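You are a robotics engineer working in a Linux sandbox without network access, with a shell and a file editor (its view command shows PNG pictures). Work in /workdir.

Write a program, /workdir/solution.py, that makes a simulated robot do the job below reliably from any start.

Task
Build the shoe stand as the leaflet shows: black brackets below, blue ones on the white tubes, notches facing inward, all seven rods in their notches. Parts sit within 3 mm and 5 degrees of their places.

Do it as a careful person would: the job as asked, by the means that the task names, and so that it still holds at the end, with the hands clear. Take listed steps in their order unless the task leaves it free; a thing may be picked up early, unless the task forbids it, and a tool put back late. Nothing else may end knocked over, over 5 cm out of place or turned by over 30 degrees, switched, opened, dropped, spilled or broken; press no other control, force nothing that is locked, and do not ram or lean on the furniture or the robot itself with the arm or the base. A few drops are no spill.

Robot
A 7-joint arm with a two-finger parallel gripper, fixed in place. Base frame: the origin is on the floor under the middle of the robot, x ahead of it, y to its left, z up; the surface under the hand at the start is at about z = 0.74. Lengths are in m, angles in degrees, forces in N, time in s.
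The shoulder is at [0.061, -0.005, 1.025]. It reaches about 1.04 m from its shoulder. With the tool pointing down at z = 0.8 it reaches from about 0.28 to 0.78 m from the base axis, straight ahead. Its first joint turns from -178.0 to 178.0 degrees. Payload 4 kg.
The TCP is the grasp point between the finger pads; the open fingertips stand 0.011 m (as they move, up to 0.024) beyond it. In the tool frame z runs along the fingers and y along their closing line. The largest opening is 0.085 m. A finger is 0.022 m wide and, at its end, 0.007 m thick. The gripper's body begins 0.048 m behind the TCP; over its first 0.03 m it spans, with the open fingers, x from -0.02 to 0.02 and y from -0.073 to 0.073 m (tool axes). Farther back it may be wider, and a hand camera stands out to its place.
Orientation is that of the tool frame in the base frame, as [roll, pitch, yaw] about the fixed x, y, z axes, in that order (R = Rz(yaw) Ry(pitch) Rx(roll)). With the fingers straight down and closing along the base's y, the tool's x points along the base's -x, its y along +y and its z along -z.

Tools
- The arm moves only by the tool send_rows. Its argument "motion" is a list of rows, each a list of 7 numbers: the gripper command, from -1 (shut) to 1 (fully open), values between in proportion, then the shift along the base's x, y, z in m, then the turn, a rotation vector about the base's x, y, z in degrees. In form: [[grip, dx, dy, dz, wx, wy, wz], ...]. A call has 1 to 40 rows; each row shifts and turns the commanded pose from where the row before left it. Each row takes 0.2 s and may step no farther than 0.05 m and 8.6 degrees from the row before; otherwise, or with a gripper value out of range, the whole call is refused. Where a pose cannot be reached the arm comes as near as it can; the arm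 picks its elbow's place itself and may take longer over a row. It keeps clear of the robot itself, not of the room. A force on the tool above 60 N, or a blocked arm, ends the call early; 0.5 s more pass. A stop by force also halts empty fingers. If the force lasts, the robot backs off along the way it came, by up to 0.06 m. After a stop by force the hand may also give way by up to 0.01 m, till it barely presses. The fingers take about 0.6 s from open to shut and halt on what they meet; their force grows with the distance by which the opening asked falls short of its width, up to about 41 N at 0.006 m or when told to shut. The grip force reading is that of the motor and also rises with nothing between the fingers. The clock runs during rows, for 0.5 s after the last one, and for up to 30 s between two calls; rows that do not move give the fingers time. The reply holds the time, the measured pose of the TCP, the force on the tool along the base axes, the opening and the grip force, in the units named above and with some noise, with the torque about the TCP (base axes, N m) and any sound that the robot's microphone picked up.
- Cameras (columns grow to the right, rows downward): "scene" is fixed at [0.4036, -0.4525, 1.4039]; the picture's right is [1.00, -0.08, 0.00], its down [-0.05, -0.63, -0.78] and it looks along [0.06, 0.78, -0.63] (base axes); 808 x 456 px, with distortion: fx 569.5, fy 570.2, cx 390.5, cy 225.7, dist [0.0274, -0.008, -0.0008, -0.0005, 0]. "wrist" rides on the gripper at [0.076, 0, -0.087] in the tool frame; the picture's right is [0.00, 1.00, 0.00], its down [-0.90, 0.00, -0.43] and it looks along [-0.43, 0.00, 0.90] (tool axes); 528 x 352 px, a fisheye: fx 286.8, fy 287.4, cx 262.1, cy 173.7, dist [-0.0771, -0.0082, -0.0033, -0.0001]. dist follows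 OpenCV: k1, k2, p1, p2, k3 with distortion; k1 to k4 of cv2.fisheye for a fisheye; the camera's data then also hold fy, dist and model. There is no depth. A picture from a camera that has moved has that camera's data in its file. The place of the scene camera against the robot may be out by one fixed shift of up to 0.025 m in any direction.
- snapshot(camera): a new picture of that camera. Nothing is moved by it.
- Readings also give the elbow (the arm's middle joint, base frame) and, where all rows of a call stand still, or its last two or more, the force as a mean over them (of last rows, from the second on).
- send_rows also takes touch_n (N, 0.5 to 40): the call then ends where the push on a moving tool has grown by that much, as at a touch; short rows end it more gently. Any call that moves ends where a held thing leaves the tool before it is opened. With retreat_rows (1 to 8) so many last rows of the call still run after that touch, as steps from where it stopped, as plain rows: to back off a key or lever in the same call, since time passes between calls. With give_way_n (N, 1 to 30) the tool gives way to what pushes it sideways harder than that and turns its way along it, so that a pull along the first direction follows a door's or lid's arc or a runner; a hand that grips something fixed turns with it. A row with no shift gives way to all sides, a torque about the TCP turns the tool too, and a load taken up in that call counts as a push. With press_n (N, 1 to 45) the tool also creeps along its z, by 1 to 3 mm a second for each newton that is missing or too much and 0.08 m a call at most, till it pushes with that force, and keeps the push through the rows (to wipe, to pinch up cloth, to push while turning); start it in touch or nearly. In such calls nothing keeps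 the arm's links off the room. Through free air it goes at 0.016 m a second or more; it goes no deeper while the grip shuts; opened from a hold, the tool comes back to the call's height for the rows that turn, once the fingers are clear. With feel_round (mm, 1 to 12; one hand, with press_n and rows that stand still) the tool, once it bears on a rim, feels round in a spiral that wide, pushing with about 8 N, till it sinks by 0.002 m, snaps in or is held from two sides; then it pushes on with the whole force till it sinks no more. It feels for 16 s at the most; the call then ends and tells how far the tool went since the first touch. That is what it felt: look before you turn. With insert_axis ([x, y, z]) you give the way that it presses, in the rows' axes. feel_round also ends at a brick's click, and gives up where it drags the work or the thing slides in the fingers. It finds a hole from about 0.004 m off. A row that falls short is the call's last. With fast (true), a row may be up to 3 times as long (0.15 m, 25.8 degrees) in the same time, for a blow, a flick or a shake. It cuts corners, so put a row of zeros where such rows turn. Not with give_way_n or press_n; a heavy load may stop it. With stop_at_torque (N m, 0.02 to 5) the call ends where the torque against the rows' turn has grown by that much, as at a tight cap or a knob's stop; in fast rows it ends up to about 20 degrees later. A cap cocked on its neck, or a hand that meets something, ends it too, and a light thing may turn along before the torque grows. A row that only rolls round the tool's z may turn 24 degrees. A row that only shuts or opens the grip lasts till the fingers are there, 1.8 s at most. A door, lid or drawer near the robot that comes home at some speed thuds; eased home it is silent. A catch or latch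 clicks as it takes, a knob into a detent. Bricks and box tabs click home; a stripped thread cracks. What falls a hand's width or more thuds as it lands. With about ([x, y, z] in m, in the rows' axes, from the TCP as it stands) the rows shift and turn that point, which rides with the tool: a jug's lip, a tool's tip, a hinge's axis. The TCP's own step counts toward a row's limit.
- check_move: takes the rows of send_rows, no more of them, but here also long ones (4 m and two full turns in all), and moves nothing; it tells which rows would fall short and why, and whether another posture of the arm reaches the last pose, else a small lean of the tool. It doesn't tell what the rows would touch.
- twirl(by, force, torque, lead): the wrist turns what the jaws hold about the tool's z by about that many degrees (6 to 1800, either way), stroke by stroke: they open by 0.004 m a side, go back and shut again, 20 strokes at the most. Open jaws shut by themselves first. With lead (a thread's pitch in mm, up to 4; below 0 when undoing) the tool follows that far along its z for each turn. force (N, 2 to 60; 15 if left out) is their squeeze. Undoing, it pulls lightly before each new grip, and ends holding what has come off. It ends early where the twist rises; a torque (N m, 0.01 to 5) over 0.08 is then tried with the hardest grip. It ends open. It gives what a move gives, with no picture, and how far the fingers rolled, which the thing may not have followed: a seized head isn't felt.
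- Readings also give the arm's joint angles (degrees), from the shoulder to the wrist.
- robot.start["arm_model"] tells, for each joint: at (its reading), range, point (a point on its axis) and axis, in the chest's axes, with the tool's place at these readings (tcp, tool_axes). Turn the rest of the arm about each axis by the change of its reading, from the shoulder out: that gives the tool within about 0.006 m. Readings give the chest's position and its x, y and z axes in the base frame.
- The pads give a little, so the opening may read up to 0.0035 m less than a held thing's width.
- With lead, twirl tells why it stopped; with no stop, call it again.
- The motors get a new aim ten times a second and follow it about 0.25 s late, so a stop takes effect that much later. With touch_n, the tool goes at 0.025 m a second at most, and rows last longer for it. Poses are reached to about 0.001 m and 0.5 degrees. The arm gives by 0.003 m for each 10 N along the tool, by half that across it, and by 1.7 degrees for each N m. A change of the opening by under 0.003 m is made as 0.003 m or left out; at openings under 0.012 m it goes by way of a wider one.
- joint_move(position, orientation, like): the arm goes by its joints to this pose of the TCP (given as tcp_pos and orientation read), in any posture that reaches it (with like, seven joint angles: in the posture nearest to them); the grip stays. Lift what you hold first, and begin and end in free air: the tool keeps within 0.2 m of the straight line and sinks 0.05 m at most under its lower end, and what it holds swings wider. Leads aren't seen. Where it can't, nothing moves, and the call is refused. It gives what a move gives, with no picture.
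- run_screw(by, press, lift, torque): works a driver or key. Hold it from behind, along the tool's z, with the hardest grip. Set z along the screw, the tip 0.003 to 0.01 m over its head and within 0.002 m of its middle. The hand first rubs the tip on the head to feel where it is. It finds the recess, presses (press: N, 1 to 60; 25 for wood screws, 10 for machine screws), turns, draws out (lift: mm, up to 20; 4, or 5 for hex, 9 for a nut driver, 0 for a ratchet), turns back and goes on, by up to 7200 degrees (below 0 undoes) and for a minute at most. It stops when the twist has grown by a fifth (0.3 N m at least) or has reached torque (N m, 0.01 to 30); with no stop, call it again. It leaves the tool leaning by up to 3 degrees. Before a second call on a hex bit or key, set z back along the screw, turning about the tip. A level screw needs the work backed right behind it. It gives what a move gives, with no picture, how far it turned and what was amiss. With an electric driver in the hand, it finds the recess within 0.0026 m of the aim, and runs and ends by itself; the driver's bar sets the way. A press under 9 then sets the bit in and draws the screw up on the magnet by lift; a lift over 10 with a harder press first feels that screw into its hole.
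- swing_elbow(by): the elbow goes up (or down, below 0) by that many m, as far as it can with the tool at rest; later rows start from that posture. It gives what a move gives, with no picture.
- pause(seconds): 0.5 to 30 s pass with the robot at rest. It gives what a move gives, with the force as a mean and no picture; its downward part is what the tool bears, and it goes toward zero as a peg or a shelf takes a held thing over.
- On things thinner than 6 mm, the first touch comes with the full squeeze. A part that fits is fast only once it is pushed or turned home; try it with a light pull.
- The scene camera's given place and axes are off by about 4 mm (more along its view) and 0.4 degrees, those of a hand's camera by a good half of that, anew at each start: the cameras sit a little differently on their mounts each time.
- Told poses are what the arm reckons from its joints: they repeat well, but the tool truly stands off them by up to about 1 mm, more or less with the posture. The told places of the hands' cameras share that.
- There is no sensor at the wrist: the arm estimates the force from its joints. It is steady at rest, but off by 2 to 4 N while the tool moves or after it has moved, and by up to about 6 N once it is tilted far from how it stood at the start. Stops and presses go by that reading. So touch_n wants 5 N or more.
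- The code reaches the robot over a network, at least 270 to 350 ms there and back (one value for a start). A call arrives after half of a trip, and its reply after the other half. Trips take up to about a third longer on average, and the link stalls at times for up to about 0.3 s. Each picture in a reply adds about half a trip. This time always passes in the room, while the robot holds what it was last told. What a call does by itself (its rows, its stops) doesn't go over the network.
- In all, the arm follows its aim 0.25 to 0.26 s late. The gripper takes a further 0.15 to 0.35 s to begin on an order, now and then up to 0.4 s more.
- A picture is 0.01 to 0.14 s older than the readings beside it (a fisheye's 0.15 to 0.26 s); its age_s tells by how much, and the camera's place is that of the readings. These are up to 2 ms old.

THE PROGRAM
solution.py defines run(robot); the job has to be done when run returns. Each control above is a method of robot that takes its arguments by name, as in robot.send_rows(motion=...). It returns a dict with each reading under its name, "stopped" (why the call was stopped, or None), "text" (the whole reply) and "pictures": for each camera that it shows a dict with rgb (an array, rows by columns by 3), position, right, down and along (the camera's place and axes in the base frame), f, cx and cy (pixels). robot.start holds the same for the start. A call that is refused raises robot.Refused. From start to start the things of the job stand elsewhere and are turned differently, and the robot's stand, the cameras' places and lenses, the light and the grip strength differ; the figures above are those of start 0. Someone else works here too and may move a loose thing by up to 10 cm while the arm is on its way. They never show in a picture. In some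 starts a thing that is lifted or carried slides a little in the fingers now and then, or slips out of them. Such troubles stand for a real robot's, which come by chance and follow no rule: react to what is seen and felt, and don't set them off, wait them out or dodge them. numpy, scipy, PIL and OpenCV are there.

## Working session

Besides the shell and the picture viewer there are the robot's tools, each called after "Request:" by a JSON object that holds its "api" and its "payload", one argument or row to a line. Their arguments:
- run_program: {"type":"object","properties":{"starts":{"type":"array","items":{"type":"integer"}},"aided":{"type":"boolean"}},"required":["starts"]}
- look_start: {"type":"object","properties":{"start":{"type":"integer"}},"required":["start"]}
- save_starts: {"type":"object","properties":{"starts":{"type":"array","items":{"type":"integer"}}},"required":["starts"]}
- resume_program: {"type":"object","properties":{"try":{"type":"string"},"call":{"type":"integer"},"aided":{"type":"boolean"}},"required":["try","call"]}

Start 0 reads:
time_s: 0.0
tcp_pos: [0.4872, 0.2404, 1.0333]
orientation: [-180.0, 0.0, -180.0]
ft_force: [0.0, 0.0, 0.0]
wrist_torque: [0.0, 0.0, 0.0]
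width: 0.0853
grasp_force: 0.1
joint angles: [8.0, 30.0, -36.3, 74.7, 17.5, 80.9, 136.6]
elbow: [0.2662, 0.022, 1.391]
chest position: [0.0001, 0.0, 1.0249]
chest axes: [[1.0, 0.0, 0.0], [0.0, 1.0, 0.0], [0.0, 0.0, 1.0]]
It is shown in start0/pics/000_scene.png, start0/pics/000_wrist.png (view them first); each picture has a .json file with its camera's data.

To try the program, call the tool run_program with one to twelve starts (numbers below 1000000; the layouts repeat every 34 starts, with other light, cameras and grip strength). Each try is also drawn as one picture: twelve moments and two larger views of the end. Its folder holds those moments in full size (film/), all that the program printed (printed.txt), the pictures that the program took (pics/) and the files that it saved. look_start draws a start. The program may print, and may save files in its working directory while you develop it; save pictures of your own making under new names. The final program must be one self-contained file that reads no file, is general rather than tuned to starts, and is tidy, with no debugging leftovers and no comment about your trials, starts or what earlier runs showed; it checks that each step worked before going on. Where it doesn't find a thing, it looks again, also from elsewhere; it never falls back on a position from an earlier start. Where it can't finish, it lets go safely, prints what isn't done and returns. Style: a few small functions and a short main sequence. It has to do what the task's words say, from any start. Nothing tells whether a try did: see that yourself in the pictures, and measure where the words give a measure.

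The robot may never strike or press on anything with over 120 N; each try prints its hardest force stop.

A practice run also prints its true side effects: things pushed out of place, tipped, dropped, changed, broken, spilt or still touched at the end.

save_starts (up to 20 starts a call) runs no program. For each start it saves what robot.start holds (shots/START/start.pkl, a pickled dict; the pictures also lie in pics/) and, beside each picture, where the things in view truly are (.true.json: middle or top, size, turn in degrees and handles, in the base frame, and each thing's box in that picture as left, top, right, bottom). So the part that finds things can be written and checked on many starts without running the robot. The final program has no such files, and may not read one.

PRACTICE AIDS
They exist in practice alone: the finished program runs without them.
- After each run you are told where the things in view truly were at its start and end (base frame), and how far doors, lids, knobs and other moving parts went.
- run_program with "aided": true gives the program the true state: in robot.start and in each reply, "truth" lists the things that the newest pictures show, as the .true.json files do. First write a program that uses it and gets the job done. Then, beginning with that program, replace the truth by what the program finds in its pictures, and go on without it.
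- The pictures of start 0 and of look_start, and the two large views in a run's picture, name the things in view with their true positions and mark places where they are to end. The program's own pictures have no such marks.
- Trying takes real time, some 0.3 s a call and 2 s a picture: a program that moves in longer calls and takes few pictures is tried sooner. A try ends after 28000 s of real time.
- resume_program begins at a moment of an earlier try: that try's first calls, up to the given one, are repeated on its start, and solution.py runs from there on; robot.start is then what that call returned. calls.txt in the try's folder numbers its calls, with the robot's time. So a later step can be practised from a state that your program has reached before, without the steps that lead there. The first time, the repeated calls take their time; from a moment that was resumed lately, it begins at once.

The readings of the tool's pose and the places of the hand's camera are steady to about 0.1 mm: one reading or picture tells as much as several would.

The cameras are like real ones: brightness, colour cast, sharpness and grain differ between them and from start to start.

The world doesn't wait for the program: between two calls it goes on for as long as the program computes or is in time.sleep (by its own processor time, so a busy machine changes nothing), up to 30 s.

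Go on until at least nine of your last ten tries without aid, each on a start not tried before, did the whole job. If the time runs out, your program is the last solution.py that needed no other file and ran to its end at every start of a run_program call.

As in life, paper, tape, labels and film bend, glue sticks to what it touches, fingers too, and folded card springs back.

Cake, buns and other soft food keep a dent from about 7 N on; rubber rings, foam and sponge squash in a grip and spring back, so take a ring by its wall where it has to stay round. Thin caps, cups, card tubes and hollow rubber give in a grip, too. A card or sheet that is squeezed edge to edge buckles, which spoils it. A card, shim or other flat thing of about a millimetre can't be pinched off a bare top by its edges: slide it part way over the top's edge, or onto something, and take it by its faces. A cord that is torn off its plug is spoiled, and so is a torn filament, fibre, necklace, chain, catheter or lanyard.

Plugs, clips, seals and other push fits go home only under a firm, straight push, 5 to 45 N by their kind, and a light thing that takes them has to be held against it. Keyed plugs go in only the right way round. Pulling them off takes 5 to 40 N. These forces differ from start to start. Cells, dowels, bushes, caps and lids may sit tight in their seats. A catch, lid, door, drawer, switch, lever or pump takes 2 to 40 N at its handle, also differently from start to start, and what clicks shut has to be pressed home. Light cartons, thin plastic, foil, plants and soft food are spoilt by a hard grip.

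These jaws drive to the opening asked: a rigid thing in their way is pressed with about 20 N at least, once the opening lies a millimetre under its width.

```bash
cd /workdir; ls -laR . | head -50; cat start0/pics/*.json; nproc; free -g; python3 -c "import cv2, scipy, numpy; print(cv2.__version__, scipy.__version__, numpy.__version__)"; pip list 2>/dev/null
```

```text
.:
total 16
drwxr-xr-x  4 agent agent 4096 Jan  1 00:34 .
drwxr-xr-x 22 root  root  4096 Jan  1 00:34 ..
drwxr-xr-x  2 agent agent 4096 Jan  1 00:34 pics
drwxr-xr-x  3 agent agent 4096 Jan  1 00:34 start0

./pics:
total 8
drwxr-xr-x 2 agent agent 4096 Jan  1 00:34 .
drwxr-xr-x 4 agent agent 4096 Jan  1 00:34 ..

./start0:
total 12
drwxr-xr-x 3 agent agent 4096 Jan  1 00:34 .
drwxr-xr-x 4 agent agent 4096 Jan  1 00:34 ..
drwxr-xr-x 2 agent agent 4096 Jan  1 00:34 pics

./start0/pics:
total 788
drwxr-xr-x 2 agent agent   4096 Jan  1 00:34 .
drwxr-xr-x 3 agent agent   4096 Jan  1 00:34 ..
-rw-r--r-- 1 agent agent    277 Jan  1  1970 000_scene.json
-rw-r--r-- 1 agent agent 502372 Jan  1  1970 000_scene.png
-rw-r--r-- 1 agent agent    273 Jan  1  1970 000_wrist.json
-rw-r--r-- 1 agent agent 283542 Jan  1  1970 000_wrist.png
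{"position": [0.4036, -0.4525, 1.4039], "right": [0.9968, -0.0801, 0.0], "down": [-0.0504, -0.6268, -0.7775], "along": [0.0623, 0.775, -0.6289], "f": 569.5, "cx": 390.5, "cy": 225.7, "fy": 570.2, "dist": [0.0274, -0.008, -0.0008, -0.0005, 0], "model": "radial", "age_s": 0.105}{"position": [0.4118, 0.2404, 1.1204], "right": [-0.0004, 1.0, 0.0012], "down": [0.903, -0.0002, 0.4297], "along": [0.4297, 0.0012, -0.903], "f": 286.8, "cx": 262.1, "cy": 173.7, "fy": 287.4, "dist": [-0.0771, -0.0082, -0.0033, -0.0001], "model": "fisheye", "age_s": 0.243}2
               total        used        free      shared  buff/cache   available
Mem:               3           0           3           0           0           3
Swap:              0           0           0
4.12.0 1.16.1 2.3.5
```

View /workdir/start0/pics/000_scene.png

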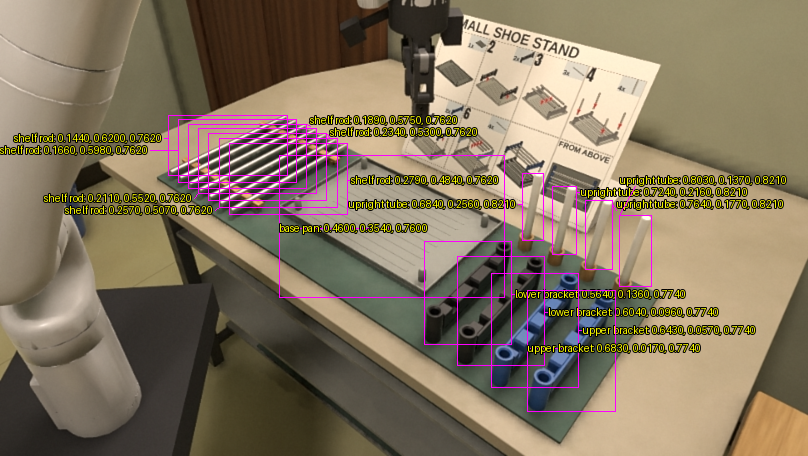

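View /workdir/start0/pics/000_wrist.png

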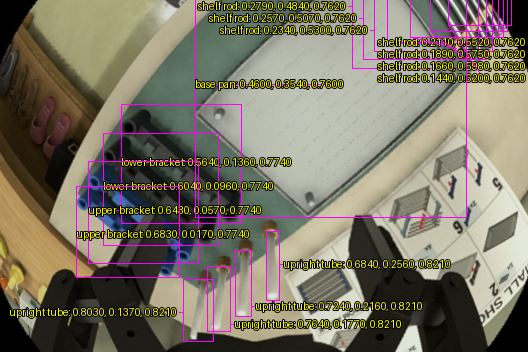

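Request:
{"api": "save_starts", "payload": {
  "starts": [0,1,2,3,4,5,6,7,8,9,10,11,12,13,14,15,16,17,18,19]
}}

```text
shots/0: start.pkl, pics/000_scene.true.json, pics/000_wrist.true.json
shots/1: start.pkl, pics/000_scene.true.json, pics/000_wrist.true.json
shots/2: start.pkl, pics/000_scene.true.json, pics/000_wrist.true.json
shots/3: start.pkl, pics/000_scene.true.json, pics/000_wrist.true.json
shots/4: start.pkl, pics/000_scene.true.json, pics/000_wrist.true.json
shots/5: start.pkl, pics/000_scene.true.json, pics/000_wrist.true.json
shots/6: start.pkl, pics/000_scene.true.json, pics/000_wrist.true.json
shots/7: start.pkl, pics/000_scene.true.json, pics/000_wrist.true.json
shots/8: start.pkl, pics/000_scene.true.json, pics/000_wrist.true.json
shots/9: start.pkl, pics/000_scene.true.json, pics/000_wrist.true.json
shots/10: start.pkl, pics/000_scene.true.json, pics/000_wrist.true.json
shots/11: start.pkl, pics/000_scene.true.json, pics/000_wrist.true.json
shots/12: start.pkl, pics/000_scene.true.json, pics/000_wrist.true.json
shots/13: start.pkl, pics/000_scene.true.json, pics/000_wrist.true.json
shots/14: start.pkl, pics/000_scene.true.json, pics/000_wrist.true.json
shots/15: start.pkl, pics/000_scene.true.json, pics/000_wrist.true.json
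shots/16: start.pkl, pics/000_scene.true.json, pics/000_wrist.true.json
shots/17: start.pkl, pics/000_scene.true.json, pics/000_wrist.true.json
shots/18: start.pkl, pics/000_scene.true.json, pics/000_wrist.true.json
shots/19: start.pkl, pics/000_scene.true.json, pics/000_wrist.true.json
```

```bash
cd /workdir; ls -R shots/0; cat shots/0/pics/000_scene.true.json; echo; python3 -c "
import pickle
d=pickle.load(open('shots/0/start.pkl','rb'))
for k,v in d.items():
    if k=='pictures':
        for c,p in v.items(): print(c,{kk:(vv.shape if hasattr(vv,'shape') else vv) for kk,vv in p.items()})
    else: print(k,repr(v))
"
```

```text
shots/0:
pics
start.pkl

shots/0/pics:
000_scene.json
000_scene.png
000_scene.true.json
000_wrist.json
000_wrist.png
000_wrist.true.json
{"time_s": 0.0, "things": [{"name": "lower bracket", "centre": [0.564, 0.136, 0.774], "size": [0.024, 0.202, 0.056], "yaw": -45.0, "tilt": 0, "foot_top_z": [0.746, 0.802], "box": [424, 241, 511, 344]}, {"name": "lower bracket", "centre": [0.604, 0.096, 0.774], "size": [0.024, 0.202, 0.056], "yaw": 135.0, "tilt": 0, "foot_top_z": [0.746, 0.802], "box": [457, 256, 544, 365]}, {"name": "shelf rod", "centre": [0.279, 0.484, 0.762], "size": [0.298, 0.012, 0.012], "yaw": 45.0, "tilt": 0, "foot_top_z": [0.756, 0.768], "box": [229, 143, 347, 214]}, {"name": "shelf rod", "centre": [0.257, 0.507, 0.762], "size": [0.298, 0.012, 0.012], "yaw": 45.0, "tilt": 0, "foot_top_z": [0.756, 0.768], "box": [219, 138, 337, 207]}, {"name": "shelf rod", "centre": [0.234, 0.53, 0.762], "size": [0.298, 0.012, 0.012], "yaw": 45.0, "tilt": 0, "foot_top_z": [0.756, 0.768], "box": [208, 133, 326, 200]}, {"name": "upright tube", "centre": [0.684, 0.256, 0.821], "size": [0.013, 0.013, 0.15], "yaw": -45.0, "tilt": 0, "foot_top_z": [0.746, 0.896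], "box": [522, 173, 543, 240]}, {"name": "upright tube", "centre": [0.724, 0.216, 0.821], "size": [0.013, 0.013, 0.15], "yaw": -45.0, "tilt": 0, "foot_top_z": [0.746, 0.896], "box": [552, 186, 576, 254]}, {"name": "upright tube", "centre": [0.764, 0.177, 0.821], "size": [0.013, 0.013, 0.15], "yaw": -45.0, "tilt": 0, "foot_top_z": [0.746, 0.896], "box": [585, 200, 612, 269]}, {"name": "upright tube", "centre": [0.803, 0.137, 0.821], "size": [0.013, 0.013, 0.15], "yaw": -45.0, "tilt": 0, "foot_top_z": [0.746, 0.896], "box": [619, 215, 651, 286]}, {"name": "upper bracket", "centre": [0.643, 0.057, 0.774], "size": [0.024, 0.202, 0.056], "yaw": -45.0, "tilt": 0, "foot_top_z": [0.746, 0.802], "box": [491, 273, 578, 387]}, {"name": "upper bracket", "centre": [0.683, 0.017, 0.774], "size": [0.024, 0.202, 0.056], "yaw": 135.0, "tilt": 0, "foot_top_z": [0.746, 0.802], "box": [527, 290, 615, 411]}, {"name": "shelf rod", "centre": [0.211, 0.552, 0.762], "size": [0.298, 0.012, 0.012], "yaw": 45.0, "tilt": 0, "foot_top_z": [0.756, 0.768], "box": [198, 128, 316, 193]}, {"name": "shelf rod", "centre": [0.189, 0.575, 0.762], "size": [0.298, 0.012, 0.012], "yaw": 45.0, "tilt": 0, "foot_top_z": [0.756, 0.768], "box": [188, 124, 306, 188]}, {"name": "shelf rod", "centre": [0.166, 0.598, 0.762], "size": [0.298, 0.012, 0.012], "yaw": 45.0, "tilt": 0, "foot_top_z": [0.756, 0.768], "box": [178, 119, 296, 182]}, {"name": "shelf rod", "centre": [0.144, 0.62, 0.762], "size": [0.298, 0.012, 0.012], "yaw": 45.0, "tilt": 0, "foot_top_z": [0.756, 0.768], "box": [168, 115, 287, 175]}, {"name": "base pan", "centre": [0.46, 0.354, 0.76], "size": [0.34, 0.23, 0.028], "yaw": -45.0, "tilt": 0, "foot_top_z": [0.746, 0.774], "box": [279, 155, 504, 297]}]}
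stopped None
text 'time_s: 0.0\ntcp_pos: [0.4872, 0.2404, 1.0333]\norientation: [-180.0, 0.0, -180.0]\nft_force: [0.0, 0.0, 0.0]\nwrist_torque: [0.0, 0.0, 0.0]\nwidth: 0.0853\ngrasp_force: 0.1\njoint angles: [8.0, 30.0, -36.3, 74.7, 17.5, 80.9, 136.6]\nelbow: [0.2662, 0.022, 1.391]\nchest position: [0.0001, 0.0, 1.0249]\nchest axes: [[1.0, 0.0, 0.0], [0.0, 1.0, 0.0], [0.0, 0.0, 1.0]]'
time_s 0.0
tcp_pos [0.4872, 0.2404, 1.0333]
orientation [-180.0, 0.0, -180.0]
ft_force [0.0, 0.0, 0.0]
wrist_torque [0.0, 0.0, 0.0]
width 0.0853
grasp_force 0.1
joint angles [8.0, 30.0, -36.3, 74.7, 17.5, 80.9, 136.6]
elbow [0.2662, 0.022, 1.391]
chest position [0.0001, 0.0, 1.0249]
chest axes [[1.0, 0.0, 0.0], [0.0, 1.0, 0.0], [0.0, 0.0, 1.0]]
scene {'position': (3,), 'right': (3,), 'down': (3,), 'along': (3,), 'f': 569.5, 'cx': 390.5, 'cy': 225.7, 'fy': 570.2, 'dist': (5,), 'model': 'radial', 'age_s': 0.105, 'rgb': (456, 808, 3)}
wrist {'position': (3,), 'right': (3,), 'down': (3,), 'along': (3,), 'f': 286.8, 'cx': 262.1, 'cy': 173.7, 'fy': 287.4, 'dist': (4,), 'model': 'fisheye', 'age_s': 0.243, 'rgb': (352, 528, 3)}
arm_model {'at': [8.03, 30.01, -36.33, 74.67, 17.46, 80.87, 136.64], 'range': [[-175.0, 175.0], [-126.0, 126.0], [-175.0, 175.0], [2.0, 145.0], [-175.0, 175.0], [-117.0, 117.0], [-175.0, 175.0]], 'point': [[0.06, 0.0, -0.1284], [0.0607, -0.0053, 0.0], [0.1658, 0.0031, 0.1822], [0.266, 0.0224, 0.3663], [0.4116, 0.1684, 0.3349], [0.4874, 0.2403, 0.318], [0.4872, 0.2404, 0.1505]], 'axis': [[0.0, 0.0, 1.0], [-0.1397, 0.9902, 0.0], [-0.4952, -0.0698, -0.866], [-0.6206, 0.726, 0.2963], [-0.7173, -0.6782, 0.1596], [-0.687, 0.7266, 0.0001], [0.0007, 0.0006, 1.0]], 'slides': [False, False, False, False, False, False, False], 'tcp': [0.4871, 0.2403, 0.0085], 'tool_axes': [[-1.0, -0.0006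, 0.0007], [-0.0006, 1.0, -0.0006], [-0.0007, -0.0006, -1.0]]}
```

Request:
{"api": "save_starts", "payload": {
  "starts": [20,21,22,23,24,25,26,27,28,29,30,31,32,33]
}}

```text
shots/20: start.pkl, pics/000_scene.true.json, pics/000_wrist.true.json
shots/21: start.pkl, pics/000_scene.true.json, pics/000_wrist.true.json
shots/22: start.pkl, pics/000_scene.true.json, pics/000_wrist.true.json
shots/23: start.pkl, pics/000_scene.true.json, pics/000_wrist.true.json
shots/24: start.pkl, pics/000_scene.true.json, pics/000_wrist.true.json
shots/25: start.pkl, pics/000_scene.true.json, pics/000_wrist.true.json
shots/26: start.pkl, pics/000_scene.true.json, pics/000_wrist.true.json
shots/27: start.pkl, pics/000_scene.true.json, pics/000_wrist.true.json
shots/28: start.pkl, pics/000_scene.true.json, pics/000_wrist.true.json
shots/29: start.pkl, pics/000_scene.true.json, pics/000_wrist.true.json
shots/30: start.pkl, pics/000_scene.true.json, pics/000_wrist.true.json
shots/31: start.pkl, pics/000_scene.true.json, pics/000_wrist.true.json
shots/32: start.pkl, pics/000_scene.true.json, pics/000_wrist.true.json
shots/33: start.pkl, pics/000_scene.true.json, pics/000_wrist.true.json
```

```bash
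cd /workdir; mkdir -p v; cat > tmp1.py <<'E'
import pickle,json,cv2,numpy as np
ims=[];ws=[]
for s in range(34):
    d=pickle.load(open(f'shots/{s}/start.pkl','rb'))
    t=json.load(open(f'shots/{s}/pics/000_scene.true.json'))['things']
    pan=[x for x in t if x['name']=='base pan']
    print(s,d['tcp_pos'],d['orientation'],d['pictures']['scene']['position'],len(t),pan[0]['centre'] if pan else None,pan[0]['yaw'] if pan else None,pan[0]['size'], d['joint angles'])
    im=d['pictures']['scene']['rgb'][:,:,::-1].copy(); cv2.putText(im,str(s),(10,40),0,1.3,(0,0,255),3)
    ims.append(cv2.resize(im,(606,342),interpolation=cv2.INTER_AREA))
    im=d['pictures']['wrist']['rgb'][:,:,::-1].copy(); cv2.putText(im,str(s),(10,40),0,1.3,(0,0,255),3)
    ws.append(im)
for k in range(3):
    a=ims[k*12:k*12+12]; a+= [a[0]*0]*(12-len(a))
    cv2.imwrite(f'v/sc{k}.png',np.vstack([np.hstack(a[i*3:i*3+3]) for i in range(4)]))
    a=ws[k*12:k*12+12]; a+= [a[0]*0]*(12-len(a))
    cv2.imwrite(f'v/wr{k}.png',np.vstack([np.hstack(a[i*3:i*3+3]) for i in range(4)]))
d=pickle.load(open(f'shots/0/start.pkl','rb'))
cv2.imwrite('v/s0.png',cv2.resize(d['pictures']['scene']['rgb'][:,:,::-1],None,fx=2.2,fy=2.2,interpolation=cv2.INTER_CUBIC))
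E
python3 tmp1.py
```

```text
0 [0.4872, 0.2404, 1.0333] [-180.0, 0.0, -180.0] [ 0.4036 -0.4525  1.4039] 16 [0.46, 0.354, 0.76] -45.0 [0.34, 0.23, 0.028] [8.0, 30.0, -36.3, 74.7, 17.5, 80.9, 136.6]
1 [0.4451, 0.1305, 1.0591] [180.0, 0.1, -179.9] [0.1679 0.7195 1.4775] 16 [0.475, 0.025, 0.76] -90.0 [0.34, 0.23, 0.028] [-21.3, 22.5, -57.9, 87.1, 19.2, 80.9, 142.5]Traceback (most recent call last):
  File "/workdir/tmp1.py", line 7, in <module>
    print(s,d['tcp_pos'],d['orientation'],d['pictures']['scene']['position'],len(t),pan[0]['centre'] if pan else None,pan[0]['yaw'] if pan else None,pan[0]['size'], d['joint angles'])
                                                                                                                                                     ~~~^^^
IndexError: list index out of range
```

View /workdir/v/s0.png

```text
The path /workdir/v/s0.png does not exist. Please provide a valid path.
```

View /workdir/v/sc0.png

```text
The path /workdir/v/sc0.png does not exist. Please provide a valid path.
```

```bash
cd /workdir; sed -i "s/,pan\[0\]\['size'\], d/, d/" tmp1.py; python3 tmp1.py
```

```text
0 [0.4872, 0.2404, 1.0333] [-180.0, 0.0, -180.0] [ 0.4036 -0.4525  1.4039] 16 [0.46, 0.354, 0.76] -45.0 [8.0, 30.0, -36.3, 74.7, 17.5, 80.9, 136.6]
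1 [0.4451, 0.1305, 1.0591] [180.0, 0.1, -179.9] [0.1679 0.7195 1.4775] 16 [0.475, 0.025, 0.76] -90.0 [-21.3, 22.5, -57.9, 87.1, 19.2, 80.9, 142.5]
2 [0.1815, 0.4301, 1.0186] [180.0, 0.0, -180.0] [ 0.6794 -0.4669  1.8033] 16 None None [74.1, 20.3, 0.1, 86.6, 0.0, 73.0, 105.9]
3 [0.4148, 0.2585, 1.0791] [179.9, 0.2, -180.0] [ 0.7791 -0.4486  1.884 ] 16 None None [27.0, 18.1, -12.9, 79.1, 4.1, 83.1, 140.3]
4 [0.4494, 0.098, 1.0387] [-180.0, 0.0, 180.0] [-0.4722  0.5146  1.4892] 15 None None [-29.4, 25.1, -63.9, 90.8, 22.9, 78.5, 143.0]
5 [0.0938, 0.41, 1.0653] [180.0, 0.0, -180.0] [ 0.284  -0.2892  1.4953] 16 None None [82.7, 14.2, -3.2, 86.5, 0.8, 79.3, 94.1]
6 [0.1336, 0.4398, 0.9984] [180.0, 0.0, 180.0] [ 0.4913 -0.4342  1.4224] 16 None None [76.9, 21.3, -4.9, 89.2, 1.9, 69.6, 97.9]
7 [0.5026, 0.1221, 1.0164] [-180.0, 0.1, 180.0] [-0.1556  0.4741  1.63  ] 16 [0.424, 0.318, 0.76] -45.0 [-14.7, 29.4, -48.4, 83.3, 22.2, 77.1, 145.1]
8 [0.2027, 0.4119, 1.0404] [-179.9, -0.1, 179.9] [ 0.7043 -0.8609  2.0739] 16 None None [71.2, 18.1, 0.8, 85.6, -0.3, 76.3, 109.4]
9 [0.2678, 0.3739, 1.0499] [179.9, 0.0, -180.0] [ 0.5618 -0.3957  1.5768] 16 None None [60.1, 16.7, -0.8, 85.9, 0.2, 77.4, 119.1]
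10 [0.4398, 0.1341, 1.0359] [180.0, 0.0, -179.9] [-0.032  -0.6773  1.5863] 16 None None [-10.0, 18.0, -39.5, 91.3, 11.7, 74.9, 148.9]
11 [0.0134, 0.4279, 1.0556] [180.0, 0.0, 180.0] [ 0.3267 -0.67    1.6827] 15 None None [95.4, 16.9, -0.9, 84.5, 0.2, 78.5, 83.7]
12 [-0.0067, 0.4658, 0.9826] [180.0, 0.0, -180.0] [ 0.5959 -0.3146  1.5223] 16 None None [96.1, 25.1, -2.8, 86.2, 1.3, 68.8, 80.9]
13 [0.4578, 0.0432, 1.0638] [180.0, 0.0, 180.0] [-0.9694  0.7353  1.9906] 15 None None [-36.8, 22.9, -62.5, 87.4, 20.4, 82.0, 153.4]
14 [0.497, -0.2206, 1.0018] [180.0, 0.0, -180.0] [-0.0384  0.6369  1.4857] 16 [0.475, 0.075, 0.76] -90.0 [-4.2, 29.0, 37.0, 81.1, -17.5, 75.7, -138.0]
15 [0.4918, -0.0225, 0.9885] [-180.0, 0.0, 180.0] [-0.1972  0.5349  1.621 ] 15 None None [45.1, 39.6, 83.5, 94.8, -39.7, 82.1, -137.0]
16 [0.2253, 0.4005, 0.9996] [-180.0, 0.0, 180.0] [ 0.466  -0.2107  1.6405] 16 None None [62.5, 19.7, -6.8, 91.4, 2.5, 69.1, 110.2]
17 [0.0966, 0.4164, 0.9922] [179.9, 0.1, -179.9] [ 0.489  -0.2732  1.5897] 16 None None [82.9, 17.8, -2.6, 95.4, 0.9, 66.7, 94.4]
18 [0.3186, 0.3318, 1.0486] [-179.9, 0.0, 179.9] [ 0.3058 -0.2108  1.5859] 16 None None [50.4, 15.9, -2.0, 87.3, 0.6, 76.9, 127.4]
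19 [0.3609, 0.3722, 1.0204] [179.9, 0.1, -179.9] [ 0.4513 -0.2077  1.7102] 16 None None [55.0, 24.3, 6.3, 80.2, -2.7, 75.6, 131.5]
20 [0.5159, 0.1781, 0.9975] [180.0, 0.0, 180.0] [-0.2598  0.5703  1.6538] 16 [0.318, 0.424, 0.76] -45.0 [-2.5, 32.3, -40.1, 79.6, 20.8, 75.6, 141.6]
21 [0.2406, 0.3917, 1.051] [179.9, 0.0, 180.0] [ 0.6643 -0.6163  1.6025] 16 None None [63.6, 17.1, -2.0, 85.1, 0.6, 77.7, 114.4]
22 [0.0624, 0.4552, 1.0224] [-180.0, 0.0, -180.0] [ 0.4889 -0.213   1.6401] 16 None None [87.8, 21.4, -2.4, 84.3, 0.9, 74.4, 89.6]
23 [0.057, 0.4563, 1.012] [-180.0, 0.0, -180.0] [ 0.3875 -0.3047  1.4368] 16 None None [88.6, 21.9, -2.3, 85.5, 0.9, 72.6, 89.0]
24 [0.4274, 0.1696, 1.0722] [-180.0, 0.0, 180.0] [ 0.1736 -0.817   1.3695] 16 None None [-8.4, 18.2, -45.6, 85.5, 13.1, 81.7, 142.3]
25 [0.3435, 0.3051, 1.0753] [-179.9, 0.0, -179.9] [ 0.1264 -0.6007  1.5616] 16 None None [46.8, 14.6, -0.1, 84.0, 0.1, 81.4, 133.1]
26 [0.3989, 0.2808, 1.0002] [180.0, 0.0, -179.9] [ 0.1629 -0.548   1.5624] 16 None None [28.9, 21.2, -14.9, 89.8, 5.6, 69.8, 135.3]
27 [0.4538, -0.0746, 1.0635] [-180.0, -0.1, 180.0] [-0.1801  0.3905  1.681 ] 15 None None [8.1, 13.0, 24.4, 89.3, -5.5, 79.0, -163.2]
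28 [0.448, 0.1048, 1.0917] [180.0, -0.1, -180.0] [-0.5754  0.5637  1.6804] 15 None None [-30.3, 25.6, -70.5, 82.5, 24.0, 88.6, 141.1]
29 [0.4551, 0.0646, 1.039] [-180.0, 0.1, -179.9] [-0.6934  0.847   1.5743] 15 None None [-34.6, 25.0, -64.4, 91.0, 23.0, 78.5, 147.8]
30 [0.2166, 0.4052, 1.0439] [-180.0, 0.0, -180.0] [ 0.5461 -0.264   1.5474] 16 None None [68.9, 17.8, 0.3, 85.4, -0.1, 76.8, 111.4]
31 [0.2649, 0.3759, 1.0529] [180.0, 0.0, -180.0] [ 0.4109 -0.3496  1.489 ] 16 None None [60.6, 16.7, -0.9, 85.4, 0.3, 78.0, 118.5]
32 [0.3863, 0.1776, 1.0915] [179.8, -0.3, -180.0] [-0.683   0.678   1.6469] 16 [0.354, 0.389, 0.76] -45.0 [-5.3, 11.8, -41.5, 88.0, 7.5, 83.3, 143.5]
33 [-0.0183, 0.3763, 1.0806] [180.0, 0.0, 180.0] [ 0.5994 -0.341   1.449 ] 15 None None [90.6, 10.7, -13.5, 88.5, 2.5, 81.1, 75.7]
```

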